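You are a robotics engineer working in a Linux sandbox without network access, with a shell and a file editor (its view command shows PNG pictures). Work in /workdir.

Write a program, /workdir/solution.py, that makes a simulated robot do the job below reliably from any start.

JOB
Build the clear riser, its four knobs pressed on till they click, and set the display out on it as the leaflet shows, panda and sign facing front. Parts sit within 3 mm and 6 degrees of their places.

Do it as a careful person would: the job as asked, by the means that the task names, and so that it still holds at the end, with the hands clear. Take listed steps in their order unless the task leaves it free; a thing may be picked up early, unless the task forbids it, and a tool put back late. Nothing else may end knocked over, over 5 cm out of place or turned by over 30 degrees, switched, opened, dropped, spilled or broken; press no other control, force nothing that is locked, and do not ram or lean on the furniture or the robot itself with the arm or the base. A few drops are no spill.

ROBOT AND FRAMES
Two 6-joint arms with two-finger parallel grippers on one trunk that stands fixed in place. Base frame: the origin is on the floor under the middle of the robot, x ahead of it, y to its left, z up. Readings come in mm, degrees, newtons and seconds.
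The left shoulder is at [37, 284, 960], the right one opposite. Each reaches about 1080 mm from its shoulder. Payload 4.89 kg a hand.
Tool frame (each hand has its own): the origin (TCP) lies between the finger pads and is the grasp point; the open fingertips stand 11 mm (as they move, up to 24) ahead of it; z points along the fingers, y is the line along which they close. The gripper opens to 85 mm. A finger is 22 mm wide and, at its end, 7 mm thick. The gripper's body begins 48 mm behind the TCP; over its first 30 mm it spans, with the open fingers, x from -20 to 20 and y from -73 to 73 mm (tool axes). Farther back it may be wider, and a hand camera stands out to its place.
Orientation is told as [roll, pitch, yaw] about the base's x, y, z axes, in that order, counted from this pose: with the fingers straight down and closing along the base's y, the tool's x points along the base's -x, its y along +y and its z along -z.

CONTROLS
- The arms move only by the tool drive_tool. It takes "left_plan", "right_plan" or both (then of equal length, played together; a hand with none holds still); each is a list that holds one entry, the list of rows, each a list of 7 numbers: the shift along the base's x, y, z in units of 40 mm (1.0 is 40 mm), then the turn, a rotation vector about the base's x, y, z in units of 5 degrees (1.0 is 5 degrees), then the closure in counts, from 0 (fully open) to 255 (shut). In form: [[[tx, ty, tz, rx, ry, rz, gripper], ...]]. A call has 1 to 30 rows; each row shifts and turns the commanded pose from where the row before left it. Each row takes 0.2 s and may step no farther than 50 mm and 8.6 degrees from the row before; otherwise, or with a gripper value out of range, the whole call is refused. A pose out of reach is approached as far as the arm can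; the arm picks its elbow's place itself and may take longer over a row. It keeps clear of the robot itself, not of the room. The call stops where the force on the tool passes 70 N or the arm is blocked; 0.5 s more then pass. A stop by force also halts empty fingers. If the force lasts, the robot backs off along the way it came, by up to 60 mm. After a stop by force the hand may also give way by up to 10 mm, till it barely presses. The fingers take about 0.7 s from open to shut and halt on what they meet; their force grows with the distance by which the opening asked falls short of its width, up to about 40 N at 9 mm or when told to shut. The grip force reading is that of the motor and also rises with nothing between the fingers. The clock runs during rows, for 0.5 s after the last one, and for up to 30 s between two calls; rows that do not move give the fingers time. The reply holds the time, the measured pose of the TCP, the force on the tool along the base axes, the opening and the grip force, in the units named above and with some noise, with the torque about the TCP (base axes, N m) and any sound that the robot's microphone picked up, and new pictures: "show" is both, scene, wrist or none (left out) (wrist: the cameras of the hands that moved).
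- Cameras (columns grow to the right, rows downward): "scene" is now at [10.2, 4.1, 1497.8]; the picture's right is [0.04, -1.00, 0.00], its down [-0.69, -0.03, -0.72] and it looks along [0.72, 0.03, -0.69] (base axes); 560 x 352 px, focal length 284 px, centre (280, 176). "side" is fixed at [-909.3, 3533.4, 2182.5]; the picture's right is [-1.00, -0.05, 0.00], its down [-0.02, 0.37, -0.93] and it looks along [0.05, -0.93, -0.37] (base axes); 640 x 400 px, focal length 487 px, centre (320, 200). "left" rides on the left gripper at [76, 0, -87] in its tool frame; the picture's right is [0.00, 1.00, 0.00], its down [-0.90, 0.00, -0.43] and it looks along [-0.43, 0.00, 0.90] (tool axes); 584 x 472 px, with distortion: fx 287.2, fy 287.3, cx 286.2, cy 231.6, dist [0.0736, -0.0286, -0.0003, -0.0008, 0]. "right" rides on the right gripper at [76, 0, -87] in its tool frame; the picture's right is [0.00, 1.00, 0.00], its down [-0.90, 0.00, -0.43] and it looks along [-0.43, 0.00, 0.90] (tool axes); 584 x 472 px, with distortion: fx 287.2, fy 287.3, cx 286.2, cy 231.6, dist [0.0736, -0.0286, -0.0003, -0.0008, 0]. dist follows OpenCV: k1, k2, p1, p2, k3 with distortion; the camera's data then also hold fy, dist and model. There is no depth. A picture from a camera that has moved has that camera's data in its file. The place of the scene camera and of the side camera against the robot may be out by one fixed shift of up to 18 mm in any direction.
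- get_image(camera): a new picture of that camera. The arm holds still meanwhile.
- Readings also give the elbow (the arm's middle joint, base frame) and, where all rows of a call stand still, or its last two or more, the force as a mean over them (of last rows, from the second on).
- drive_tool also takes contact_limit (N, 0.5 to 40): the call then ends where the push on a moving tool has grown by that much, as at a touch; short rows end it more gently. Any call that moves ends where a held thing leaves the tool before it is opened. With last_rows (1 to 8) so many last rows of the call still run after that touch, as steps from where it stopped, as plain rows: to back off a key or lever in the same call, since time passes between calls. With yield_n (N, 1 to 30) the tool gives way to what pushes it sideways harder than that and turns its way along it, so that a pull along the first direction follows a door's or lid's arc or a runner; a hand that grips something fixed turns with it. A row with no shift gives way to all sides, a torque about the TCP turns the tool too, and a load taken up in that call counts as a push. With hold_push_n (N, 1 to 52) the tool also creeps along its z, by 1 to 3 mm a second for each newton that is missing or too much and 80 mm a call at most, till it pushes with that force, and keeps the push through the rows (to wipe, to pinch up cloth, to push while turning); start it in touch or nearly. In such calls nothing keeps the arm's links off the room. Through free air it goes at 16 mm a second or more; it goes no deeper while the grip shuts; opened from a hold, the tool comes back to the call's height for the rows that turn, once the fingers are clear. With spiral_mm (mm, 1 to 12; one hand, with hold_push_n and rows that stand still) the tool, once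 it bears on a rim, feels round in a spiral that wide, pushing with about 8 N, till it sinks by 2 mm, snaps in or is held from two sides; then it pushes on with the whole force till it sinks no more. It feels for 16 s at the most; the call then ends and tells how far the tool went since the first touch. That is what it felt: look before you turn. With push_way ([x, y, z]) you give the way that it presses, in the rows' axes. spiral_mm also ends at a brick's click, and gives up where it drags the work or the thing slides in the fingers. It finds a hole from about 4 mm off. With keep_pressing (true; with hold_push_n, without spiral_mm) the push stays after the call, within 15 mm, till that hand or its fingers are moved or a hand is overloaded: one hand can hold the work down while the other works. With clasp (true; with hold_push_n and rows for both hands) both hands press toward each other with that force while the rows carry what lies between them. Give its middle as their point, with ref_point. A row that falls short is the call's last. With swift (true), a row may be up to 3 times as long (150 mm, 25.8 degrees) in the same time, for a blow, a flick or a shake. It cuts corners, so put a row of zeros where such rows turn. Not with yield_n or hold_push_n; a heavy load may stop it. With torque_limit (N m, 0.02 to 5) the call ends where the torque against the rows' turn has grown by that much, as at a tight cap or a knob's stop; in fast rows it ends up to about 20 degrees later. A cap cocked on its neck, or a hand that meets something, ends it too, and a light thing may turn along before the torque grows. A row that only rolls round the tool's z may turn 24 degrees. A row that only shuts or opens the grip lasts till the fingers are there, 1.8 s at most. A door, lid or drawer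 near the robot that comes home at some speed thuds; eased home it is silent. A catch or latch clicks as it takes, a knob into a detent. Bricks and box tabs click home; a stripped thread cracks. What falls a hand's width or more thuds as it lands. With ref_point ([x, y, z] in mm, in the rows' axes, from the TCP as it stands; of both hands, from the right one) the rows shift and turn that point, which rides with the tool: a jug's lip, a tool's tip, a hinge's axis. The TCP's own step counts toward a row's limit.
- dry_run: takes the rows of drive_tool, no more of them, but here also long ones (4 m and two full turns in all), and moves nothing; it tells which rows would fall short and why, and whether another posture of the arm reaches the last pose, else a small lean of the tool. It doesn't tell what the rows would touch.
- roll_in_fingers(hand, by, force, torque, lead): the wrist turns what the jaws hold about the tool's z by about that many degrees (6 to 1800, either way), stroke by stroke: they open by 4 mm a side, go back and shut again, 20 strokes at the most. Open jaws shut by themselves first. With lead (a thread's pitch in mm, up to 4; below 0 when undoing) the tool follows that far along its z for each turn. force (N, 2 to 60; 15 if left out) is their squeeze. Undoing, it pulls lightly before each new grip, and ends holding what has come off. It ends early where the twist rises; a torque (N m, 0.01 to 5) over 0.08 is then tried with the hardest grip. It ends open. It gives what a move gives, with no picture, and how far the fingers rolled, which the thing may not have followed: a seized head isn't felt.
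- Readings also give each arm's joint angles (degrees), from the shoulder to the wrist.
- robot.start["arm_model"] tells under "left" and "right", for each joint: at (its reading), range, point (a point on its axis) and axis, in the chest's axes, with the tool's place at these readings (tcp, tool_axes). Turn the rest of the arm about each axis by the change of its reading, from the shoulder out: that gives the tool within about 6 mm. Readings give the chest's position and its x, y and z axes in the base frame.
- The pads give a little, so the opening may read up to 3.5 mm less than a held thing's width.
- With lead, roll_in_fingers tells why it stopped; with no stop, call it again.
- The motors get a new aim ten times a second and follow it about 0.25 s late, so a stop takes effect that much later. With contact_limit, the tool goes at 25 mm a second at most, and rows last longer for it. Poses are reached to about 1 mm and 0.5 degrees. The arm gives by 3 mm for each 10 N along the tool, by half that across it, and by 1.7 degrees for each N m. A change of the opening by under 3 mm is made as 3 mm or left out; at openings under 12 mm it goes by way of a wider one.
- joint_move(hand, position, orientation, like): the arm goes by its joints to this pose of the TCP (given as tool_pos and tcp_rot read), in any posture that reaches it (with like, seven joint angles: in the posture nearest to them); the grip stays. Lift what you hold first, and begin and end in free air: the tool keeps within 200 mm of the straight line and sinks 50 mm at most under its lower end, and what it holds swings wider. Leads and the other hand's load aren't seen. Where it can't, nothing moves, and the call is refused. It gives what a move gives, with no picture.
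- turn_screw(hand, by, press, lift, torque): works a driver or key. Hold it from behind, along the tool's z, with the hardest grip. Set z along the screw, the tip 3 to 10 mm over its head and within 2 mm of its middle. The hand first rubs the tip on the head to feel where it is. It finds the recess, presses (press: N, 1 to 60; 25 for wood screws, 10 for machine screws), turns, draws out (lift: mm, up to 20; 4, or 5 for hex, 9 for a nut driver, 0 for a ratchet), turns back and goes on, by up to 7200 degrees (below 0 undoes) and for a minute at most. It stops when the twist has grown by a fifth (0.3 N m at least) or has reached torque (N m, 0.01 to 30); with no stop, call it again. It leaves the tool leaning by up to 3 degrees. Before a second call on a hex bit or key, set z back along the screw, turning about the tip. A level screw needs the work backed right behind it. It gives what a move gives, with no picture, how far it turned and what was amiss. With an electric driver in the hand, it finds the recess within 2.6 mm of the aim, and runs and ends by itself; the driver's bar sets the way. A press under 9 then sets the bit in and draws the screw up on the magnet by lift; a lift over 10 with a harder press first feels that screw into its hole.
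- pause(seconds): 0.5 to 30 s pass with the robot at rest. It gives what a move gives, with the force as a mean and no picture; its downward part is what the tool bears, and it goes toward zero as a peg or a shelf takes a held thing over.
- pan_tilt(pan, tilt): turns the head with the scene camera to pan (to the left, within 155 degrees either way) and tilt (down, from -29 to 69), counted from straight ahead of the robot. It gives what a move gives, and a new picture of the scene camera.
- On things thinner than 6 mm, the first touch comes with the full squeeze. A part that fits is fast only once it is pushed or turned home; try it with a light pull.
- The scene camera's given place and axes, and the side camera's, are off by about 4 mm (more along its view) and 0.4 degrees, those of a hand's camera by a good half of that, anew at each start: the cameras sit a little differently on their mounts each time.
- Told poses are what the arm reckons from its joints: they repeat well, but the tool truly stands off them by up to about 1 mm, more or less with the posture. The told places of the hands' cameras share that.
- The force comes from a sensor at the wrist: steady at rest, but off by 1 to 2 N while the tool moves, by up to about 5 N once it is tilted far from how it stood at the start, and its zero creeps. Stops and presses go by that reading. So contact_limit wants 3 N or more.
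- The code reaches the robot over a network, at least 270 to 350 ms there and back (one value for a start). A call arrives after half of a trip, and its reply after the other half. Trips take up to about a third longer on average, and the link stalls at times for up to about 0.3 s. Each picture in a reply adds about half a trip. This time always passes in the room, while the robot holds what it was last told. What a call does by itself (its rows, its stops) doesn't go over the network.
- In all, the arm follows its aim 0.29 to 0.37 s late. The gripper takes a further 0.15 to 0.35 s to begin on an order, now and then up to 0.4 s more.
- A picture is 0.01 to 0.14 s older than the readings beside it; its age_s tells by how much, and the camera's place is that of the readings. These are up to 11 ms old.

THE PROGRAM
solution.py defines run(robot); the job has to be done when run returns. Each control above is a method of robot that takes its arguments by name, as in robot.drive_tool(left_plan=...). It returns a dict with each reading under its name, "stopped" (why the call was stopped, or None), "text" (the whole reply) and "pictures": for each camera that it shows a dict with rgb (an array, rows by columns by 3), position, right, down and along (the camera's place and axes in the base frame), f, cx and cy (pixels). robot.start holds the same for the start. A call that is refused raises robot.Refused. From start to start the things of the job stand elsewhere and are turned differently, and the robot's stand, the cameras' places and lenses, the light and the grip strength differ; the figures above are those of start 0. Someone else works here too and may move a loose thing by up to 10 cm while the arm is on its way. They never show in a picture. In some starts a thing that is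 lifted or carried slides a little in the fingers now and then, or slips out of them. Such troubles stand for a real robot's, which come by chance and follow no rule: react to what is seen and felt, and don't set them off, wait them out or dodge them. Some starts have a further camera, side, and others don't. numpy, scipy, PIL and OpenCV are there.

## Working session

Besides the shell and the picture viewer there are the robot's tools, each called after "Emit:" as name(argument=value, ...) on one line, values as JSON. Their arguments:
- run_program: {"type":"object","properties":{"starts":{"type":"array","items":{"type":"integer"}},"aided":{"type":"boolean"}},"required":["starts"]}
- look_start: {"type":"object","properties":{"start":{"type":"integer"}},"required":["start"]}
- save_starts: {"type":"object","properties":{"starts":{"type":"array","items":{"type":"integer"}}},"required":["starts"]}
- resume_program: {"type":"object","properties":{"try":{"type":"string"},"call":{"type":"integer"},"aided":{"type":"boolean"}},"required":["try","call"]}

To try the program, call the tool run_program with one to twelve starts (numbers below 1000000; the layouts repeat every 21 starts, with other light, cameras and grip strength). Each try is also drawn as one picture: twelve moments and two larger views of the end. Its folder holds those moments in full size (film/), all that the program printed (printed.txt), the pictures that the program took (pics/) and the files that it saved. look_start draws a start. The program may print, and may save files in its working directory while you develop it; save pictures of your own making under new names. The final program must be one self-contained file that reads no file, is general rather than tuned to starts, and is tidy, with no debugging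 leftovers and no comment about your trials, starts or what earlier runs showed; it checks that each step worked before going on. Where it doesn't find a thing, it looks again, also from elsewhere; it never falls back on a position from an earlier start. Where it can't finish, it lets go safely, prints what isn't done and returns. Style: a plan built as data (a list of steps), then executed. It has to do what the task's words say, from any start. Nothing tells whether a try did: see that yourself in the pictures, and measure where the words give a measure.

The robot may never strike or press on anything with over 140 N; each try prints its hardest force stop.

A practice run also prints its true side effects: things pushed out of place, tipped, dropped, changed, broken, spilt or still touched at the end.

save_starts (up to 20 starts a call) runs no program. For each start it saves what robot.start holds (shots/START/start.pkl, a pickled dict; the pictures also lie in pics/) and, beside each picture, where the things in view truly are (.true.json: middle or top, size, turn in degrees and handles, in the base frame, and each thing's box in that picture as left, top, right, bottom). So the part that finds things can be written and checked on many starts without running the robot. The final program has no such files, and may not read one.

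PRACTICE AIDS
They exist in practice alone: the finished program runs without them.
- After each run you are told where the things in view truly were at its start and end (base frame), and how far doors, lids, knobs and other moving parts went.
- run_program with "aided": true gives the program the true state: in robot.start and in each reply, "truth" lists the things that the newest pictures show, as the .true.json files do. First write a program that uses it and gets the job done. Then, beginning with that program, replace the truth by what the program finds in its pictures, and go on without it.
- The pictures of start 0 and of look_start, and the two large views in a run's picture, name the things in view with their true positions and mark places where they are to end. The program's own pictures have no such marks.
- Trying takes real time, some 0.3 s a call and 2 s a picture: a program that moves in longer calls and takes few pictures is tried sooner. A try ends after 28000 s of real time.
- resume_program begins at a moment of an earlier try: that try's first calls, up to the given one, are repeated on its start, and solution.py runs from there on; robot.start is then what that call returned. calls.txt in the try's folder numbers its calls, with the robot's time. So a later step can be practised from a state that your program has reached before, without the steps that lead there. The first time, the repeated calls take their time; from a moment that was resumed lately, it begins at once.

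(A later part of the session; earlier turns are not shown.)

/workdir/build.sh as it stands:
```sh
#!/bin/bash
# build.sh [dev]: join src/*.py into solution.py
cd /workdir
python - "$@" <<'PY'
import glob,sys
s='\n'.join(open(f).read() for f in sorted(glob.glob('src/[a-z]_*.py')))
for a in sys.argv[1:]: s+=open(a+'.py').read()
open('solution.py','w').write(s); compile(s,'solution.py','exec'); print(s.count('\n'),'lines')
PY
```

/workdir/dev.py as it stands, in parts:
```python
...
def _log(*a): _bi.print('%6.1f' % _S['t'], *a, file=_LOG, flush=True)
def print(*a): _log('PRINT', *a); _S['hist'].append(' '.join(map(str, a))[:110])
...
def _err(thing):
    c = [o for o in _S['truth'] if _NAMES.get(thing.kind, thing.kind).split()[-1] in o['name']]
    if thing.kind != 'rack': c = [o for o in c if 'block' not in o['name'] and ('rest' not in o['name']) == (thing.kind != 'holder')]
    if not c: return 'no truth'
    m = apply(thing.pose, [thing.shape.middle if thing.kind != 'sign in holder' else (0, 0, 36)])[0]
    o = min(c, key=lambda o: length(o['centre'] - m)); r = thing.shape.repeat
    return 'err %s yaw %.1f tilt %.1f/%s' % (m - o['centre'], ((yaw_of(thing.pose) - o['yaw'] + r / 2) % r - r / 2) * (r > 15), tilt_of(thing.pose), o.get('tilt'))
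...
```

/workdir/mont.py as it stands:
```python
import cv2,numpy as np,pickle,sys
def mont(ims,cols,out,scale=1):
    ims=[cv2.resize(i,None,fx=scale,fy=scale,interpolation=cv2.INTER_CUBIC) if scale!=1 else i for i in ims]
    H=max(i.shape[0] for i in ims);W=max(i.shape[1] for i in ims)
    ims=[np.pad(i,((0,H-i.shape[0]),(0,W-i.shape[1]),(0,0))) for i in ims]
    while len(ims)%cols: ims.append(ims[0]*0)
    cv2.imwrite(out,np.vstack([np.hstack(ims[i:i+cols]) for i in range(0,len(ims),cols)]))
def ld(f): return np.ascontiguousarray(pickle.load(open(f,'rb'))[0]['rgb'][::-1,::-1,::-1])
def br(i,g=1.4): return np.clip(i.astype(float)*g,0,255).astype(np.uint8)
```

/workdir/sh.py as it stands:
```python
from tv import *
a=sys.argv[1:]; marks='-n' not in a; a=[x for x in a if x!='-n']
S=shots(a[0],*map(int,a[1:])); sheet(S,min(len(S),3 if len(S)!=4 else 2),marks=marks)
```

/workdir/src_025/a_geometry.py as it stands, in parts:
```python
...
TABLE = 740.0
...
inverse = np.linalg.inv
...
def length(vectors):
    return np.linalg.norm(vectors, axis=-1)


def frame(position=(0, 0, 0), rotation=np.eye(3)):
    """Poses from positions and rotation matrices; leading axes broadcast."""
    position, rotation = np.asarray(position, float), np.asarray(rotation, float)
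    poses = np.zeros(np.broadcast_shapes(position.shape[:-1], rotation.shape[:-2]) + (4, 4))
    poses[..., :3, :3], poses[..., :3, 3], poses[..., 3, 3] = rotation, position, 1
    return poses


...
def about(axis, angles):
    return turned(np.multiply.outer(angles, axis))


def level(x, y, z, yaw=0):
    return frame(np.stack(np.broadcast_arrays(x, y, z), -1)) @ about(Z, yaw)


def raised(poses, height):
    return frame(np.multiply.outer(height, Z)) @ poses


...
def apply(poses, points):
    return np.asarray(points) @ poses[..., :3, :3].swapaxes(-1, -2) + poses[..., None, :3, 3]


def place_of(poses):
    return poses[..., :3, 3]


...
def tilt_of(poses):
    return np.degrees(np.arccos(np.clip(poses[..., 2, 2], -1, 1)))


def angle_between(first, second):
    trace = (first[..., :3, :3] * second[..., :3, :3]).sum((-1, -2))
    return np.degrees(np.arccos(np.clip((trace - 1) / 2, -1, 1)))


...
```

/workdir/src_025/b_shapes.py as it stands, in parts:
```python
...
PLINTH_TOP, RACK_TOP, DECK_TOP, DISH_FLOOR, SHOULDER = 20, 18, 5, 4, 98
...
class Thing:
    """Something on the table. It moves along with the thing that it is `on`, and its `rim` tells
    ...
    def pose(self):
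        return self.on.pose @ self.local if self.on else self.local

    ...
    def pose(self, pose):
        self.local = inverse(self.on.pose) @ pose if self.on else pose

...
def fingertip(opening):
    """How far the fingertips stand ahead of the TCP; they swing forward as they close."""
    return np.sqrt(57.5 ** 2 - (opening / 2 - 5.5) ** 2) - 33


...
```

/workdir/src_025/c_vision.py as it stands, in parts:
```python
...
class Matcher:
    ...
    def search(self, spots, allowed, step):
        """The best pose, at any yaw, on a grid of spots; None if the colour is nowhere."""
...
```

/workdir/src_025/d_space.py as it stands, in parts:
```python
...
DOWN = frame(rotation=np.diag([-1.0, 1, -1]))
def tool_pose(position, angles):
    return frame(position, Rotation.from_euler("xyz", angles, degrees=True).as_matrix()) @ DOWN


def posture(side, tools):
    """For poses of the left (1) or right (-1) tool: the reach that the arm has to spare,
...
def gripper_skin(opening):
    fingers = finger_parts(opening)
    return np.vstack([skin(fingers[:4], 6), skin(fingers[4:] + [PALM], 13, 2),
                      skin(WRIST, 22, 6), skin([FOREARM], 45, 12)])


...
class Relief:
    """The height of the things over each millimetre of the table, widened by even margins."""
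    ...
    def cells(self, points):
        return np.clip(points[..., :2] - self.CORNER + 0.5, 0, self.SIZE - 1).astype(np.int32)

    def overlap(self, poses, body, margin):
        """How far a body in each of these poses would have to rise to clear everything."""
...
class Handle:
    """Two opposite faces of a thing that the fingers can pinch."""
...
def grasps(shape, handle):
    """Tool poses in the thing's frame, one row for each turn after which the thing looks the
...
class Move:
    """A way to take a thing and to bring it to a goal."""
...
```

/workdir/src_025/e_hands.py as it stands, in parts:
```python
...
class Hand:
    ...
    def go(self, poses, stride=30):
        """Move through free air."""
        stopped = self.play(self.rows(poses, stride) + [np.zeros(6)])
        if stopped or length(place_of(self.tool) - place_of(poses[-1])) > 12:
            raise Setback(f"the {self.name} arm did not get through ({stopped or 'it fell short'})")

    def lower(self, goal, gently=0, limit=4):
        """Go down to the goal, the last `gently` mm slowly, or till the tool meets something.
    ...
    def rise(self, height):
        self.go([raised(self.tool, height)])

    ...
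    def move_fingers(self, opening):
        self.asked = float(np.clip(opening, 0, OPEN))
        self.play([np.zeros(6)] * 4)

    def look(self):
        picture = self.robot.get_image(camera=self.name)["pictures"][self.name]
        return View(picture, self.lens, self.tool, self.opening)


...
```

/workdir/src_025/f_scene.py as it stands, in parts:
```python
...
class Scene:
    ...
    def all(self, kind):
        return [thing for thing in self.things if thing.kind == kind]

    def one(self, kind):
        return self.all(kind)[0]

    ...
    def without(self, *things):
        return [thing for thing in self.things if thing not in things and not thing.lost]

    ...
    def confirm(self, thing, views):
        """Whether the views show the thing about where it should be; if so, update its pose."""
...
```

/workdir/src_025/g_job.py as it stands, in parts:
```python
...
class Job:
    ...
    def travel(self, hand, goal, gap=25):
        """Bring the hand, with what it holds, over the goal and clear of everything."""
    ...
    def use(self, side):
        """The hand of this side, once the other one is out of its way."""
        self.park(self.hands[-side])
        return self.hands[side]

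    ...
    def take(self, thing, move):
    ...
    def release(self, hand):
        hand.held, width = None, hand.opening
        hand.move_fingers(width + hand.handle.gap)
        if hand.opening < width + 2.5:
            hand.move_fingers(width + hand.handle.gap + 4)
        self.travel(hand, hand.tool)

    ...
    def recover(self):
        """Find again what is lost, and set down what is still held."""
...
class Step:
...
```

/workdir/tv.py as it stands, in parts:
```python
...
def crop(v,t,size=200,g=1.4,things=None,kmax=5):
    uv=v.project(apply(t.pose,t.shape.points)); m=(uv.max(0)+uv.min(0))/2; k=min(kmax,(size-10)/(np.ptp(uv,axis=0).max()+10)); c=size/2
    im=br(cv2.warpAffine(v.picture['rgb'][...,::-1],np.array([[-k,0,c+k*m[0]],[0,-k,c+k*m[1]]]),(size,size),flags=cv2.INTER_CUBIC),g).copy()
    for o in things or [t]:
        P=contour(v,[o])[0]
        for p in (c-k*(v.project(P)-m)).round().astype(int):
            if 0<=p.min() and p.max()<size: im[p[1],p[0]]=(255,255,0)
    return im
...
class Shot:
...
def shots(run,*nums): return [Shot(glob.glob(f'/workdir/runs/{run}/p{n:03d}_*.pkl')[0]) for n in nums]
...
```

```bash
cd /workdir && cat > t40.py <<'E'
from tv import *
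import re
for d in sorted(glob.glob('runs/01[5-7]_start*')+glob.glob('runs/02[45]_start*')):
    L=open(d+'/log.txt').read().split('\n'); step=None; o=[]
    for i,l in enumerate(L):
        m=re.search('STEP lay truffle (\d)',l)
        if 'STEP' in l: step=m and m[1]
        m=re.search(r'look (p\d+_set_down_.) held',l)
        if m and step:
            s=Shot(f'{d}/{m[1]}.pkl'); 
            rel=[k for k in range(i,min(i+6,len(L))) if ' 4 d [0. 0. 0.]' in L[k]]; chk=[k for k in range(i,min(i+9,len(L))) if '_check_' in L[k]]
            if not rel or not chk or not s.handle: continue
            tool=s.tool.copy(); tool[:3,3]=np.array(re.search(r'-> \[(.*?)\]',L[rel[0]])[1].split(','),float); F=re.search(r'F \[(.*?)\]',L[rel[0]])[1].split(',')[2]
            exp=(tool@inverse(s.grasp))[:3,3]; c=Shot(glob.glob(d+'/'+re.search(r'p\d+',L[chk[0]])[0]+'_*')[0])
            T=[t for t in c.truth if 'truffle' in t['name']]; D=[t for t in c.truth if 'dish' in t['name']]
            if not T or not D: continue
            t=min(T,key=lambda t:length(t['centre']-exp)); e=t['centre'][:2]-exp[:2]; r=t['centre'][:2]-np.array(D[0]['centre'][:2])
            print(d[5:],step,'d%s h%s az%s'%(s.handle['depths'],s.handle['hover'],s.handle['azimuths']),'lean %2.0f'%tilt_of(tool@DOWN),'z %.1f'%exp[2],'F',F,'moved',e,'in dish',r,'aim',exp[:2]-D[0]['centre'][:2],'tilt',t.get('tilt',0))
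E
python t40.py 2>/dev/null | cut -c1-170
```

```text
(no output)
```

```bash
cd /workdir && python t40.py 2>&1 | tail -5; sed -i "s/runs\/01\[5-7\]_start\*')+glob.glob('//" t40.py; python t40.py 2>&1 | cut -c1-170
```

```text
Traceback (most recent call last):
  File "/workdir/t40.py", line 18, in <module>
    print(d[5:],step,'d%s h%s az%s'%(s.handle['depths'],s.handle['hover'],s.handle['azimuths']),'lean %2.0f'%tilt_of(tool@DOWN),'z %.1f'%exp[2],'F',F,'moved',e,'in dish',r,'aim',exp[:2]-D[0]['centre'][:2],'tilt',t.get('tilt',0))
                                                        ~~~~~~~~^^^^^^^^^
KeyError: 'hover'
/workdir/t40.py:6: SyntaxWarning: invalid escape sequence '\d'
  m=re.search('STEP lay truffle (\d)',l)
024_start45 1 d(3,) h5 az(90,) lean  0 z 859.5 F  1.2 moved [-1.8 -1.4] in dish [27.  0.] aim [28.8  1.4] tilt 0
024_start45 2 d(3,) h5 az(90,) lean 15 z 859.8 F  1.9 moved [0.6 0.1] in dish [0. 1.] aim [-0.6  0.9] tilt 0
024_start45 3 d(3,) h5 az(90,) lean  0 z 859.3 F  0.6 moved [ 1.1 -0.6] in dish [-28.   0.] aim [-29.1   0.6] tilt 0
024_start48 1 d(3,) h5 az(90,) lean  0 z 859.4 F  0.8 moved [ 0.6 -0.3] in dish [-29.   1.] aim [-29.6   1.3] tilt 0
024_start48 2 d(3,) h5 az(90,) lean  0 z 859.3 F  1.4 moved [ 0.4 -0.2] in dish [0. 0.] aim [-0.4  0.2] tilt 0
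024_start48 3 d(3,) h5 az(90,) lean  0 z 860.2 F  3.1 moved [0.9 0.2] in dish [30.  1.] aim [29.1  0.8] tilt 0
024_start53 1 d(3,) h5 az(90,) lean  0 z 860.1 F  1.9 moved [-0.  -0.3] in dish [-29.   0.] aim [-29.    0.3] tilt 0
024_start53 2 d(3,) h5 az(90,) lean 35 z 859.7 F  0.1 moved [-0.7  0.1] in dish [-1.  0.] aim [-0.3 -0.1] tilt 0
024_start53 3 d(3,) h5 az(90,) lean  0 z 859.9 F  1.7 moved [-0.4  1.3] in dish [29.  2.] aim [29.4  0.7] tilt 0
024_start55 1 d(3,) h5 az(90,) lean  0 z 859.5 F  -0.3 moved [-0.7 -0.2] in dish [-30.   0.] aim [-29.3   0.2] tilt 0
024_start55 2 d(3,) h5 az(90,) lean  0 z 860.1 F  2.4 moved [1.1 0.3] in dish [1. 1.] aim [-0.1  0.7] tilt 0
024_start55 3 d(3,) h5 az(90,) lean  0 z 859.7 F  1.4 moved [0.6 0.4] in dish [30.  1.] aim [29.4  0.6] tilt 0
024_start57 1 d(3,) h5 az(90,) lean  0 z 860.9 F  4.0 moved [-1.1 -1.2] in dish [-29.  -1.] aim [-27.9   0.2] tilt 0
024_start57 2 d(3,) h5 az(90,) lean  0 z 859.5 F  1.4 moved [-0.7 -0.7] in dish [0. 0.] aim [0.7 0.7] tilt 0
024_start57 3 d(3,) h5 az(90,) lean  5 z 859.6 F  1.8 moved [-0.6 -0.6] in dish [29.  0.] aim [29.6  0.6] tilt 0
024_start61 1 d(3,) h5 az(90,) lean  0 z 859.9 F  0.9 moved [-0.8  0.5] in dish [-29.   0.] aim [-28.2  -0.5] tilt 0
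024_start61 2 d(3,) h5 az(90,) lean  5 z 860.2 F  0.4 moved [-0.6 -0.3] in dish [0. 1.] aim [0.6 1.3] tilt 0
024_start61 3 d(3,) h5 az(90,) lean 25 z 859.6 F  0.6 moved [0.9 0.7] in dish [30.  2.] aim [29.1  1.3] tilt 0
025_start63 1 d(3,) h5 az(90,) lean  0 z 859.7 F  1.0 moved [ 4. -1.] in dish [-24.  -1.] aim [-28.  -0.] tilt 0
025_start64 1 d(3,) h5 az(90,) lean 10 z 859.4 F  0.8 moved [ 0.4 -0.6] in dish [-29.   0.] aim [-29.4   0.6] tilt 0
025_start64 2 d(3,) h5 az(90,) lean  0 z 860.0 F  2.3 moved [ 1.3 -0.9] in dish [1. 1.] aim [-0.3  1.9] tilt 0
025_start64 3 d(3,) h5 az(90,) lean  0 z 860.1 F  3.0 moved [ 1.  -0.5] in dish [29.  1.] aim [28.   1.5] tilt 0
025_start65 1 d(3,) h5 az(90,) lean  0 z 860.0 F  1.0 moved [0.1 0.4] in dish [-29.   0.] aim [-29.1  -0.4] tilt 0
025_start65 2 d(3,) h5 az(90,) lean  0 z 859.6 F  1.3 moved [0.5 0.8] in dish [0. 1.] aim [-0.5  0.2] tilt 0
025_start65 3 d(3,) h5 az(90,) lean  0 z 859.7 F  1.2 moved [ 0.8 -1.1] in dish [29. -1.] aim [28.2  0.1] tilt 0
025_start68 1 d(3,) h5 az(90,) lean  0 z 859.4 F  0.6 moved [ 0.8 -0.4] in dish [-29.   1.] aim [-29.8   1.4] tilt 0
025_start68 2 d(3,) h5 az(90,) lean 20 z 858.9 F  0.1 moved [ 1.4 -0.8] in dish [0. 1.] aim [-1.4  1.8] tilt 0
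025_start68 3 d(3,) h5 az(90,) lean 16 z 859.3 F  0.3 moved [ 0.7 -0.3] in dish [29.  2.] aim [28.3  2.3] tilt 0
025_start70 1 d(3,) h5 az(90,) lean  0 z 858.9 F  1.0 moved [0.3 1.5] in dish [29.  0.] aim [28.7 -1.5] tilt 0
025_start70 2 d(3,) h5 az(90,) lean  0 z 859.8 F  1.9 moved [0.4 0. ] in dish [ 2. -1.] aim [ 1.6 -1. ] tilt 0
025_start70 3 d(3,) h5 az(90,) lean 15 z 859.2 F  0.1 moved [-0.4  0.7] in dish [-29.  -1.] aim [-28.6  -1.7] tilt 0
025_start71 1 d(3,) h5 az(90,) lean  0 z 860.0 F  2.0 moved [-1.5 -0.2] in dish [-30.  -1.] aim [-28.5  -0.8] tilt 0
025_start71 2 d(3,) h5 az(90,) lean  0 z 859.3 F  1.2 moved [0.7 1.2] in dish [0. 1.] aim [-0.7 -0.2] tilt 0
025_start71 3 d(3,) h5 az(90,) lean  0 z 859.3 F  1.9 moved [0.4 1. ] in dish [29.  2.] aim [28.6  1. ] tilt 0
025_start72 1 d(3,) h5 az(90,) lean  0 z 859.4 F  1.7 moved [-1.3 -1.3] in dish [-31.  -1.] aim [-29.7   0.3] tilt 0
025_start72 1 d(7.5,) h0.5 az(90,) lean 15 z 855.0 F  2.4 moved [-0.3 -0.2] in dish [-31.  -1.] aim [-30.7  -0.8] tilt 0
025_start72 2 d(3,) h5 az(90,) lean  5 z 859.9 F  3.2 moved [0.3 1.4] in dish [0. 1.] aim [-0.3 -0.4] tilt 0
025_start72 3 d(3,) h5 az(90,) lean 10 z 859.5 F  0.9 moved [-0.3  1.5] in dish [29.  2.] aim [29.3  0.5] tilt 0
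025_start73 1 d(3,) h5 az(90,) lean 40 z 859.7 F  3.5 moved [-0.1 -0.3] in dish [-34.   0.] aim [-33.9   0.3] tilt 0
025_start77 1 d(3,) h5 az(90,) lean  5 z 859.9 F  2.5 moved [-1.1  0.5] in dish [-29.   1.] aim [-27.9   0.5] tilt 0
025_start77 2 d(3,) h5 az(90,) lean  0 z 859.5 F  0.7 moved [ 0.2 -0. ] in dish [0. 0.] aim [-0.2  0. ] tilt 0
025_start77 3 d(3,) h5 az(90,) lean 25 z 859.0 F  -0.3 moved [ 0.7 -0.9] in dish [30.  0.] aim [29.3  0.9] tilt 0
025_start81 1 d(3,) h5 az(90,) lean 15 z 859.7 F  1.6 moved [2.6 1.4] in dish [-27.   1.] aim [-29.6  -0.4] tilt 0
025_start81 1 d(7.5,) h0.5 az(90,) lean 35 z 854.3 F  0.0 moved [-0.3 -0.1] in dish [-28.  -2.] aim [-27.7  -1.9] tilt 0
025_start81 2 d(3,) h5 az(90,) lean  5 z 860.7 F  4.1 moved [ 0.5 -0.6] in dish [1. 1.] aim [0.5 1.6] tilt 0
025_start81 3 d(3,) h5 az(90,) lean 10 z 859.0 F  1.3 moved [0.6 0.3] in dish [29.  2.] aim [28.4  1.7] tilt 0
```

```bash
cd /workdir && cat > t41.py <<'E'
from tv import *
s=shots('025_start63',104)[0]; sc=s.scene; t=[t for t in sc.all('truffle') if t.on][0]; d=sc.one('dish')
R=Relief(sc.without()); S=gripper_skin(28); tool=s.tool.copy(); tool[2,3]=881.3
print([R.overlap(tool[None],S,m) for m in (0,2,4)],t.on.kind,d.lost)
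P=S[(S[:,2]>5)&(S[:,1]>0)]; print(P[np.argsort(-P[:,2])][:,:3].round(1).tolist())
c=R.cells(apply(d.pose,np.c_[np.arange(0,32),np.full(32,25),np.zeros(32)])); print(R.heights[0][tuple(c.T)]*.01-110)
print(apply(inverse(d.pose)@tool,[(0,14,24),(0,26.7,12)]))
E
python t41.py; python sh.py 025_start63 91 92 104 103 -n
```

```text
[array([-4.3]), array([12.7]), array([12.7])] dish False
[[9.2, 20.9, 23.9], [3.6, 19.0, 23.9], [-11.0, 14.0, 23.9], [-11.0, 15.8, 23.9], [1.9, 14.7, 23.9], [-0.6, 20.7, 23.9], [-8.8, 15.0, 23.9], [-11.0, 21.3, 23.9], [5.3, 14.1, 23.9], [11.0, 14.0, 23.9], [3.3, 21.3, 23.9], [11.0, 21.3, 23.9], [-7.5, 16.5, 23.9], [-7.3, 21.2, 23.9], [-2.3, 21.2, 23.9], [11.0, 18.6, 20.9], [5.6, 14.0, 19.9], [-11.0, 20.9, 19.8], [-9.0, 21.3, 18.9], [11.0, 21.2, 18.6], [-9.3, 14.0, 18.3], [-1.1, 21.3, 18.0], [-3.7, 14.0, 16.5], [8.0, 21.0, 15.4], [-8.0, 21.0, 15.4], [-2.9, 14.0, 15.3], [9.2, 14.0, 15.0], [-5.2, 21.0, 14.8], [6.8, 14.0, 14.4], [-1.9, 21.3, 14.1], [6.8, 21.0, 13.4], [-10.7, 14.0, 13.3], [-4.3, 14.0, 12.6], [8.0, 21.0, 12.4], [-8.0, 21.0, 12.4], [-0.7, 14.0, 12.0], [11.0, 21.2, 11.6], [9.3, 14.0, 10.5], [-11.0, 20.7, 10.5], [1.9, 21.0, 9.9], [11.0, 15.2, 9.9], [-9.7, 21.3, 9.1], [-4.8, 21.0, 8.8], [-1.8, 14.0, 8.7], [-2.7, 21.3, 8.6], [-6.3, 21.3, 8.5], [8.4, 21.0, 6.8], [5.2, 21.3, 6.2], [-9.2, 14.0, 6.0], [11.0, 15.2, 5.8], [2.9, 21.0, 5.7], [11.0, 21.2, 5.7], [-11.0, 20.2, 5.6]]
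[23.5 23.5 23.2 22.6 22.  21.4 20.6 19.7 18.7 16.2 13.5  3.   3.   3.   3.   3.   3.   3.   3.   3.   3.   0.   0.   0.   0.  20.  20.  20.  20.   0.   0.   0. ]
[[12.5 24.8  7.4]
 [25.2 24.8 19.4]]
```

```bash
cd /workdir && cat rs.py; cat > x8.py <<'E'

def probe(job):
    hand=job.use(-1); d=job.scene.one('dish'); hand.asked=22
    for az,ops,off in ((90,(16,22,24,26,28,30,33,36),0),(0,(20,),32),(0,(20,),29),(0,(20,),26),(0,(20,),34)):
      for op in ops:
        T=d.pose@level(0,off,DISH_FLOOR+1,az)@DOWN@level(0,0,-fingertip(op))
        if abs(posture(-1,T)[1])>120: T=T@about(Z,180)
        job.travel(hand,raised(T,45)); hand.move_fingers(op); job.scene.confirm(d,[hand.look()])
        T=d.pose@level(0,off,DISH_FLOOR+1,az)@DOWN@level(0,0,-fingertip(op))
        if abs(posture(-1,T)[1])>120: T=T@about(Z,180)
        r=hand.lower(T,18,limit=3); _log('PRINT probe',az,off,'open %.1f'%hand.opening,'tip above floor %.1f'%(r+1),hand.force)
        hand.rise(30)
PLAN=[Step('probe',probe)]
E
```

```text
"""rs.py RUN PICTURE [extra ...]: dev build that restores the job's state of that picture; prints the call to resume at"""
import sys,glob,pickle,base64,os,re
run,n=sys.argv[1],int(sys.argv[2]); f=glob.glob(f'/workdir/runs/{run}/p{n:03d}_*.pkl')[0]
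d=pickle.load(open(f,'rb'))
st={k:d.get(k) for k in ('things','sides','held','grasp','step','placed','handle','asked','lenses','clicked')}; st['hand']=f[-5]
os.system('./build.sh dev')
open('solution.py','a').write('''
import base64 as _b64
_ST = _pk.loads(_b64.b64decode(%r))
def _restore(robot):
    robot.start = robot.pause(seconds=0.5); job = Job(robot); _S['job'] = job; job.scene.sides = _ST['sides']
    T = job.scene.things = [Thing(k, p, lost=l) for k, p, o, r, l, pl in _ST['things']]
    at = lambda i: None if i is None else T[i]
    for t, e in zip(T, _ST['things']):
        t.attach(at(e[2]))
        if e[5]: t.rim, t.measured, t.seats = *e[5][:2], [Seat(at(b), p, r) for b, p, r in e[5][2]]
        elif t.on: t.rim = {'post': 13, 'sign': 12, 'deck': 15, 'knob': 8.5}.get(t.kind, 14 * ('tin' in t.kind))
    for h in job.hands.values():
        h.lens.error, h.lens.grey = _ST['lenses'][h.name[0]]; h.asked = h.opening
        if h.name[0] == _ST['hand'] and _ST['held'] is not None:
            h.held, h.grasp, h.asked, h.handle = T[_ST['held']], _ST['grasp'], _ST['asked'], Handle(**_ST['handle'])
    job.placed = {k: T[i] for k, i in (_ST['placed'] or {}).items()}; job.clicked = {T[i] for i in _ST['clicked'] or []}
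    return job
def _extra(job, robot): pass
def _run(robot):
    job = _restore(robot)
    if _extra(job, robot): return
    for step in PLAN[[s.title for s in PLAN].index(_ST['step']):]:
        try: job.attempt(step)
        except Failure as f: job.give_up(); print('Stopped', f); return
    print('done')
'''%base64.b64encode(pickle.dumps(st)).decode()+''.join(open(a+'.py').read() for a in sys.argv[3:]))
print('resume at call',d['call'],d['step'])
```

```bash
cd /workdir && cat > x8.py <<'E'

def _extra(job, robot):
    hand=job.use(-1); d=job.scene.one('dish'); hand.asked=22
    def pose(az,off,op):
        T=d.pose@level(0,off,DISH_FLOOR+1,az)@DOWN@level(0,0,-fingertip(op))
        return T@about(Z,180) if abs(posture(-1,T)[1])>120 else T
    for az,ops,off in ((90,(18,22,25,28,31,34,37),0),(0,(20,),26),(0,(20,),29),(0,(20,),32),(0,(20,),35)):
      for op in ops:
        job.travel(hand,raised(pose(az,off,op),45)); hand.move_fingers(50); job.scene.confirm(d,[hand.look()]); hand.move_fingers(op)
        r=hand.lower(pose(az,off,op),18,limit=3); _log('PRINT probe',az,off,'open %.1f'%hand.opening,'tip above floor %.1f'%(r+1),hand.force)
        hand.rise(30)
    return True
E
python rs.py 025_start63 90 x8
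```

```text
2112 lines
resume at call 388 lay truffle 1 in the dish
```

Emit:
resume_program(try="runs/025_start63", call=388, aided=true)

```text
start 63: the program ran to its end; ended at 1154 s after 79 calls; force stops 0; side effects: none; picture: runs/026_start63/film.png
truly, at the start (base frame, mm): riser plinth middle [903.0, 40.0, 756.0], turned -91.0 degrees; riser post middle [956.0, 454.0, 801.0], turned -89.0 degrees; riser post middle [956.0, 406.0, 801.0], turned -89.0 degrees; riser post middle [957.0, 358.0, 801.0], turned -89.0 degrees; riser post middle [958.0, 310.0, 801.0], turned -89.0 degrees; clear riser deck middle [688.0, 64.0, 755.0], turned 97.0 degrees; small cocoa tub middle [789.0, -239.0, 784.0], turned -104.0 degrees; small cocoa tub middle [968.0, -341.0, 784.0], turned 11.0 degrees; panda ornament middle [854.0, -469.0, 780.0], turned 110.0 degrees; oblong sweet dish middle [653.0, -201.0, 750.0], turned 82.0 degrees; foil truffle middle [660.0, -376.0, 750.0], turned 139.0 degrees; foil truffle middle [882.0, -393.0, 750.0], turned -79.0 degrees; roast sample tin middle [784.0, 308.0, 771.0], turned -175.0 degrees; roast sample tin middle [787.0, 554.0, 771.0], turned 82.0 degrees; roast sample tin middle [705.0, 303.0, 771.0], turned 136.0 degrees; cocoa sign middle [791.0, -346.0, 776.0], turned -116.0 degrees
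truly, at the end (base frame, mm): riser plinth middle [797.0, 50.0, 756.0], turned -90.0 degrees; riser post middle [796.0, -113.0, 803.0], turned -134.0 degrees; riser post middle [794.0, 214.0, 803.0], turned -105.0 degrees; riser post middle [871.0, -112.0, 803.0], turned -135.0 degrees; riser post middle [870.0, 213.0, 803.0], turned -105.0 degrees; clear riser deck middle [832.0, 51.0, 860.0], turned -90.0 degrees; small cocoa tub middle [828.0, 162.0, 894.0], turned -89.0 degrees; small cocoa tub middle [828.0, 94.0, 894.0], turned 91.0 degrees; panda ornament middle [829.0, 23.0, 890.0], turned -90.0 degrees; oblong sweet dish middle [827.0, -53.0, 860.0], turned 90.0 degrees; roast sample tin middle [737.0, 175.0, 777.0], turned 170.0 degrees; roast sample tin middle [737.0, 103.0, 777.0], turned 52.0 degrees; roast sample tin middle [737.0, 34.0, 777.0], turned 91.0 degrees; cocoa sign middle [738.0, -61.0, 790.0], turned -90.0 degrees; riser knob middle [870.0, 213.0, 859.0], turned 177.0 degrees; riser knob middle [794.0, 214.0, 859.0], turned -135.0 degrees
-1 setbacks; []
```

```bash
cd /workdir && grep "PRINT probe\|contact_limit" runs/026_start63/log.txt | cut -c1-170; python - <<'E'
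from tv import *
S=shots('026_start63',1,2,7); S+=shots('025_start63',92,100,103)
mont([crop(s.view,s.scene.one('dish'),560,g=1.1,things=[Thing('truffle',frame((0,0,-900)))]) for s in S],3,'v/a.png')
E
```

```text
1014.7   #7 r 19 d [ -0.3  -0.2 -50.6] g 201 {'contact_limit': 3} -> [828.8, -52.1, 879.4] F [-0.6, -0.7, 0.5] w 17.5 0.0 
1014.7 PRINT probe 90 0 open 17.5 tip above floor 1.0 [-0.6 -0.7  0.5]
1028.8   #14 r 18 d [ -0.2  -0.2 -45.3] g 189 {'contact_limit': 3} -> [828.5, -51.7, 879.1] F [-0.8, -0.4, 0.9] w 21.7 0.0 
1028.8 PRINT probe 90 0 open 21.7 tip above floor 0.9 [-0.8 -0.4  0.9]
1043.0   #21 r 18 d [ -0.   -0.2 -47.3] g 180 {'contact_limit': 3} -> [828.3, -52.1, 886.0] F [-0.9, -0.4, 1.0] w 24.5 0.0 stopped in row 16: TOUCH
1043.0 PRINT probe 90 0 open 24.5 tip above floor 7.9 [-0.9 -0.4  1. ]
1056.6   #28 r 18 d [  0.2   0.1 -47.5] g 171 {'contact_limit': 3} -> [828.7, -52.2, 887.7] F [-0.7, -0.3, 0.8] w 27.6 0.2 stopped in row 16: TOUCH
1056.6 PRINT probe 90 0 open 27.6 tip above floor 9.8 [-0.7 -0.3  0.8]
1070.1   #35 r 19 d [ -0.1  -0.4 -48.6] g 162 {'contact_limit': 3} -> [828.3, -52.6, 887.6] F [-0.7, -0.4, 1.1] w 30.8 0.0 stopped in row 16: TOUCH
1070.1 PRINT probe 90 0 open 30.8 tip above floor 10.0 [-0.7 -0.4  1.1]
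1083.4   #42 r 19 d [  0.4  -0.4 -49.3] g 153 {'contact_limit': 3} -> [828.7, -52.8, 887.4] F [-0.9, -0.7, 0.8] w 33.6 0.1 stopped in row 16: TOUCH
1083.4 PRINT probe 90 0 open 33.6 tip above floor 10.1 [-0.9 -0.7  0.8]
1096.3   #49 r 19 d [  0.2   0.7 -50.9] g 144 {'contact_limit': 3} -> [828.7, -52.4, 892.2] F [-0.8, -0.8, 1.3] w 36.8 0.2 stopped in row 13: TOUCH
1096.3 PRINT probe 90 0 open 36.8 tip above floor 15.2 [-0.8 -0.8  1.3]
1112.8   #56 r 18 d [  0.2   0.  -45.8] g 195 {'contact_limit': 3} -> [802.8, -52.0, 879.4] F [-0.2, -0.4, 0.0] w 19.6 0.1 
1112.8 PRINT probe 0 26 open 19.6 tip above floor 1.1 [-0.2 -0.4  0. ]
1126.2   #63 r 18 d [ -0.4   0.3 -44.7] g 195 {'contact_limit': 3} -> [798.0, -51.2, 888.5] F [-1.1, 0.2, 1.0] w 19.6 0.1 stopped in row 15: TOUCH
1126.2 PRINT probe 0 29 open 19.6 tip above floor 10.2 [-1.1  0.2  1. ]
1139.0   #70 r 18 d [ -0.4   0.5 -45.1] g 195 {'contact_limit': 3} -> [793.8, -51.8, 894.1] F [0.1, 0.3, 1.9] w 19.6 0.1 stopped in row 11: TOUCH
1139.0 PRINT probe 0 32 open 19.6 tip above floor 15.8 [0.1 0.3 1.9]
1151.7   #77 r 18 d [ -0.   -0.3 -44.8] g 195 {'contact_limit': 3} -> [791.6, -52.7, 894.1] F [-0.3, -0.1, 1.1] w 19.6 0.0 stopped in row 11: TOUCH
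1151.7 PRINT probe 0 35 open 19.6 tip above floor 15.8 [-0.3 -0.1  1.1]
```

View /workdir/v/a.png

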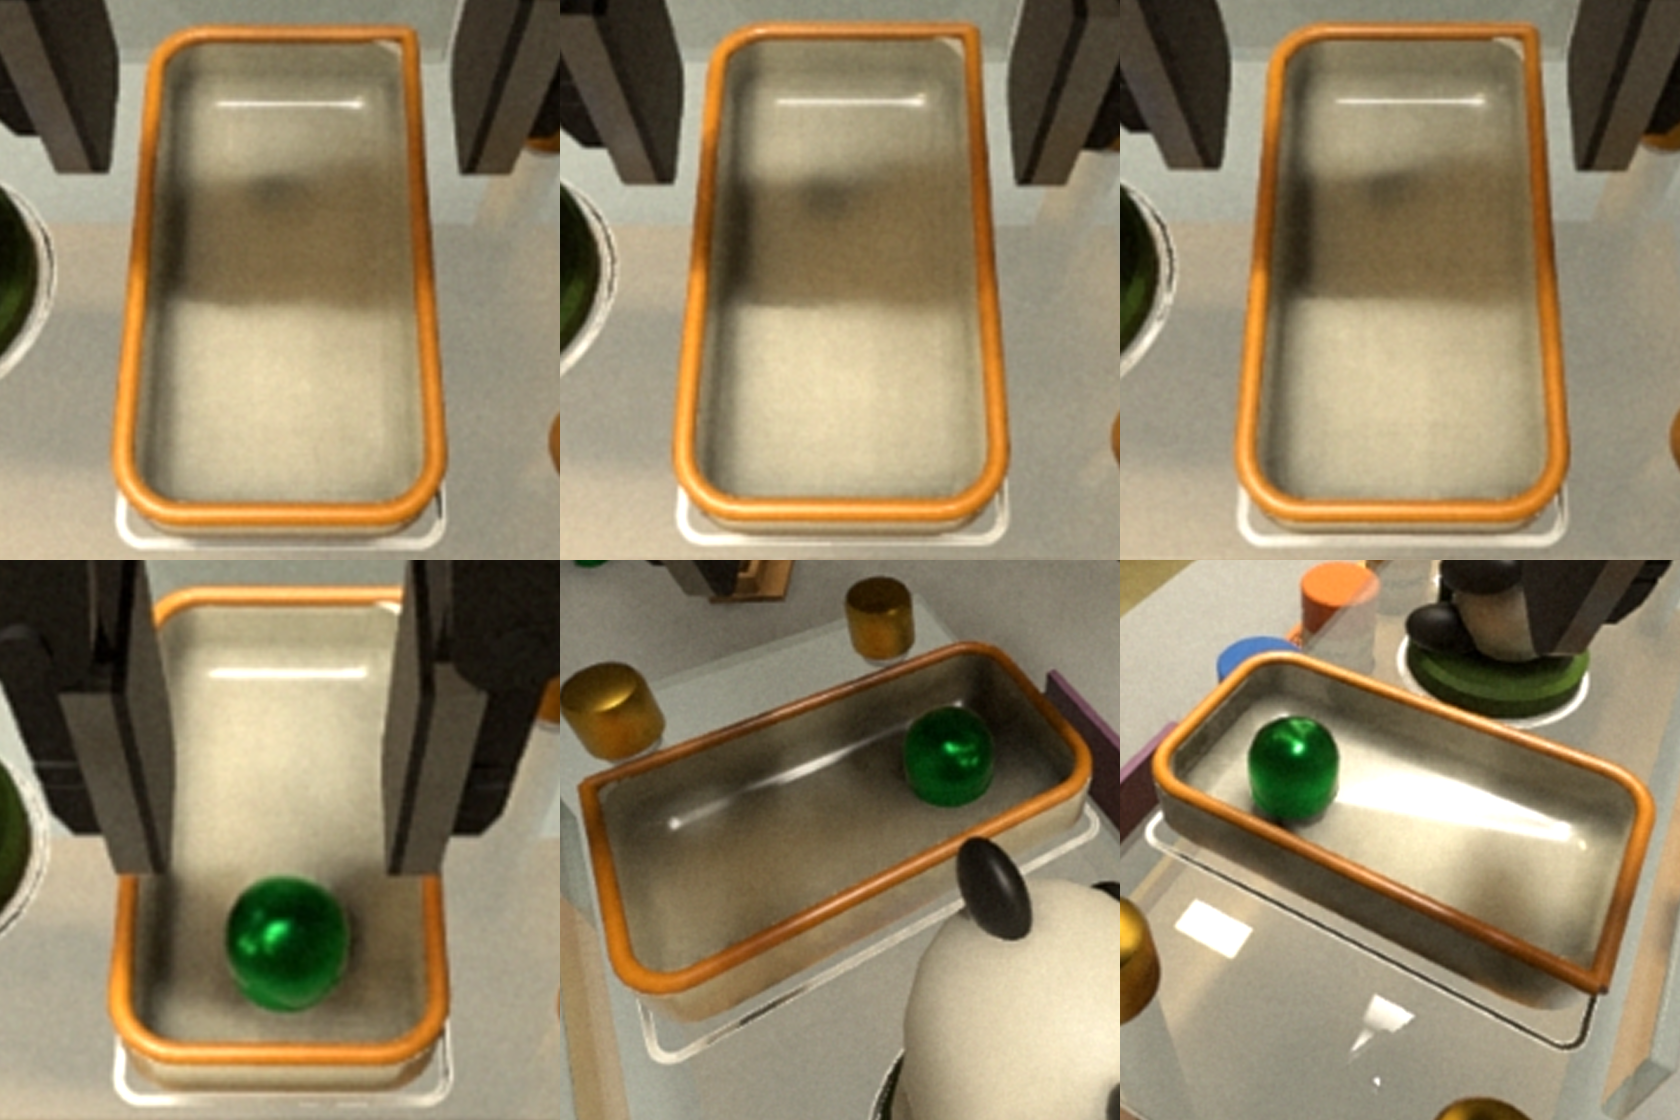

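```bash
cd /workdir && cat > x8.py <<'E'

def _extra(job, robot):
    hand=job.use(-1); t=min(job.scene.all('truffle'),key=lambda t:length(t.centre-place_of(hand.tool)))
    for depth,hover,sq,lean in ((9,1,2.5,0),(9,1,2.5,0),(9,1,2.5,30),(10.5,1,2.5,0),(10.5,1,2.5,30),(12,1,2.5,0),(12,1,2.5,30),(13.5,1,2.5,0),(9,1,2.5,45),(7,3,2.5,0),(7,3,2.5,0),(7,3,2.5,30)):
        h=Handle(21.4,(depth,),(90,),squeeze=sq,hover=hover); G,c=grasps(t.shape,h); P=(t.pose@G).reshape(-1,4,4)
        k=np.argmin(angle_between(P,tool_pose((0,0,0),(0,-lean,0)))); m=Move(0,-1,h,36,G.reshape(-1,4,4)[k],frame())
        try:
            job.take(t,m); p0=t.pose; here=hand.tool; w0=hand.opening
            hand.go([raised(here,30),frame((0,60,30))@here,frame((0,-30,30))@here,raised(here,30)],20); hand.look(); e=_err(t); w1=hand.opening
            hand.lower(raised(here,hover),10); p0=t.pose; t.pose=level(*p0[:2,3],TABLE,0); job.release(hand); job.scene.confirm(t,[hand.look()])
            _log('PRINT test',depth,hover,lean,'w',w0,w1,'held',e,'moved',place_of(t.pose)-place_of(p0),_err(t))
        except Setback as s:
            _log('PRINT test',depth,lean,s); job.recover()
    return True
E
python rs.py 025_start63 90 x8
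```

```text
2112 lines
resume at call 388 lay truffle 1 in the dish
```

Emit:
resume_program(try="runs/025_start63", call=388, aided=true)

```text
start 63: the program ran to its end; ended at 1408 s after 186 calls; force stops 0; side effects: none; picture: runs/027_start63/film.png
truly, at the start (base frame, mm): riser plinth middle [903.0, 40.0, 756.0], turned -91.0 degrees; riser post middle [956.0, 454.0, 801.0], turned -89.0 degrees; riser post middle [956.0, 406.0, 801.0], turned -89.0 degrees; riser post middle [957.0, 358.0, 801.0], turned -89.0 degrees; riser post middle [958.0, 310.0, 801.0], turned -89.0 degrees; clear riser deck middle [688.0, 64.0, 755.0], turned 97.0 degrees; small cocoa tub middle [789.0, -239.0, 784.0], turned -104.0 degrees; small cocoa tub middle [968.0, -341.0, 784.0], turned 11.0 degrees; panda ornament middle [854.0, -469.0, 780.0], turned 110.0 degrees; oblong sweet dish middle [653.0, -201.0, 750.0], turned 82.0 degrees; foil truffle middle [660.0, -376.0, 750.0], turned 139.0 degrees; foil truffle middle [882.0, -393.0, 750.0], turned -79.0 degrees; roast sample tin middle [784.0, 308.0, 771.0], turned -175.0 degrees; roast sample tin middle [787.0, 554.0, 771.0], turned 82.0 degrees; roast sample tin middle [705.0, 303.0, 771.0], turned 136.0 degrees; cocoa sign middle [791.0, -346.0, 776.0], turned -116.0 degrees
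truly, at the end (base frame, mm): riser plinth middle [797.0, 56.0, 756.0], turned -89.0 degrees; riser post middle [796.0, -107.0, 804.0], turned -135.0 degrees; riser post middle [793.0, 219.0, 804.0], turned -105.0 degrees; riser post middle [872.0, -106.0, 804.0], turned -135.0 degrees; riser post middle [869.0, 220.0, 804.0], turned -104.0 degrees; clear riser deck middle [831.0, 57.0, 860.0], turned -89.0 degrees; small cocoa tub middle [827.0, 162.0, 894.0], turned -89.0 degrees; small cocoa tub middle [827.0, 94.0, 894.0], turned 91.0 degrees; panda ornament middle [828.0, 24.0, 890.0], turned -90.0 degrees; oblong sweet dish middle [829.0, -54.0, 860.0], turned 91.0 degrees; foil truffle middle [660.0, -376.0, 750.0], turned 139.0 degrees; foil truffle middle [856.0, -226.0, 750.0], turned 108.0 degrees; foil truffle middle [882.0, -393.0, 750.0], turned -79.0 degrees; roast sample tin middle [737.0, 180.0, 777.0], turned 170.0 degrees; roast sample tin middle [737.0, 108.0, 777.0], turned 52.0 degrees; roast sample tin middle [738.0, 39.0, 777.0], turned 91.0 degrees
-1 setbacks; []
```

```bash
cd /workdir && grep "PRINT\|Error" runs/027_start63/log.txt | cut -c1-200
```

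```text
1022.4 PRINT test 9 1 0 w 21.7 21.7 held err [-0.8 -0.   0.1] yaw -0.0 tilt 0.2/0 moved [-0.1 -0.3 -0.6] err [-0.8 -0.  -0.3] yaw -0.0 tilt 0.0/0
1044.9 PRINT test 9 1 0 w 21.7 21.7 held err [-0.9  0.2 -0.4] yaw -0.0 tilt 0.4/0 moved [ 0.4  0.5 -1. ] err [-0.2  0.7 -0.3] yaw -0.0 tilt 0.0/0
1067.7 PRINT test 9 1 30 w 21.3 21.3 held err [ 0.  -0.1 -0.1] yaw -0.0 tilt 0.3/0 moved [ 0.  -0.5 -0.9] err [ 0.4  0.3 -0.3] yaw -0.0 tilt 0.0/0
1090.2 PRINT test 10.5 1 0 w 21.3 21.3 held err [-0.6  0.1  0.2] yaw -0.0 tilt 0.3/0 moved [-0.   0.1 -1. ] err [-0.4 -0.4 -0.3] yaw 0.0 tilt 0.0/0
1104.5 PRINT test 10.5 30 the fingers did not close on the truffle as they should
1160.6 PRINT test 12 0 the fingers did not close on the truffle as they should
1216.5 PRINT test 12 30 the fingers did not close on the truffle as they should
1273.0 PRINT test 13.5 0 the fingers did not close on the truffle as they should
1338.1 PRINT test 9 1 45 w 21.3 21.3 held err [-0.1  0.8 -0.2] yaw 0.0 tilt 0.1/0 moved [ 0.3 -0.2 -0.8] err [ 0.5  0.1 -0.3] yaw 0.0 tilt 0.0/0
1361.4 PRINT test 7 3 0 w 21.7 21.7 held err [-0.7  0.3  0.1] yaw 0.0 tilt 0.3/0 moved [-3.9  3.3 -3.9] err [-0.8 -0.4 -0.3] yaw -0.0 tilt 0.0/0
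1384.3 PRINT test 7 3 0 w 21.3 21.3 held err [-0.2  0.  -0.6] yaw -0.0 tilt 0.2/0 moved [ 1.7 -0.  -2.9] err [-0.6 -0.3 -0.3] yaw -0.0 tilt 0.0/0
1407.1 PRINT test 7 3 30 w 21.3 21.3 held err [ 0.2  0.6 -0.2] yaw -0.0 tilt 0.3/0 moved [-0.3 -0.2 -3.7] err [ 0.1  0.4 -0.3] yaw -0.0 tilt 0.0/0
1407.1 PRINT GRADE tin [1.9, 0.2, 0.2] y0 t0; knob unseen; knob unseen; knob unseen; knob unseen; sign unseen; deck [-1.2, -1.9, 0.0] y0 t0; BAD tub [5.8, -1.7, 0.0] y0 t0; BAD tub [4.8, -2.4, 0.0] y0
```

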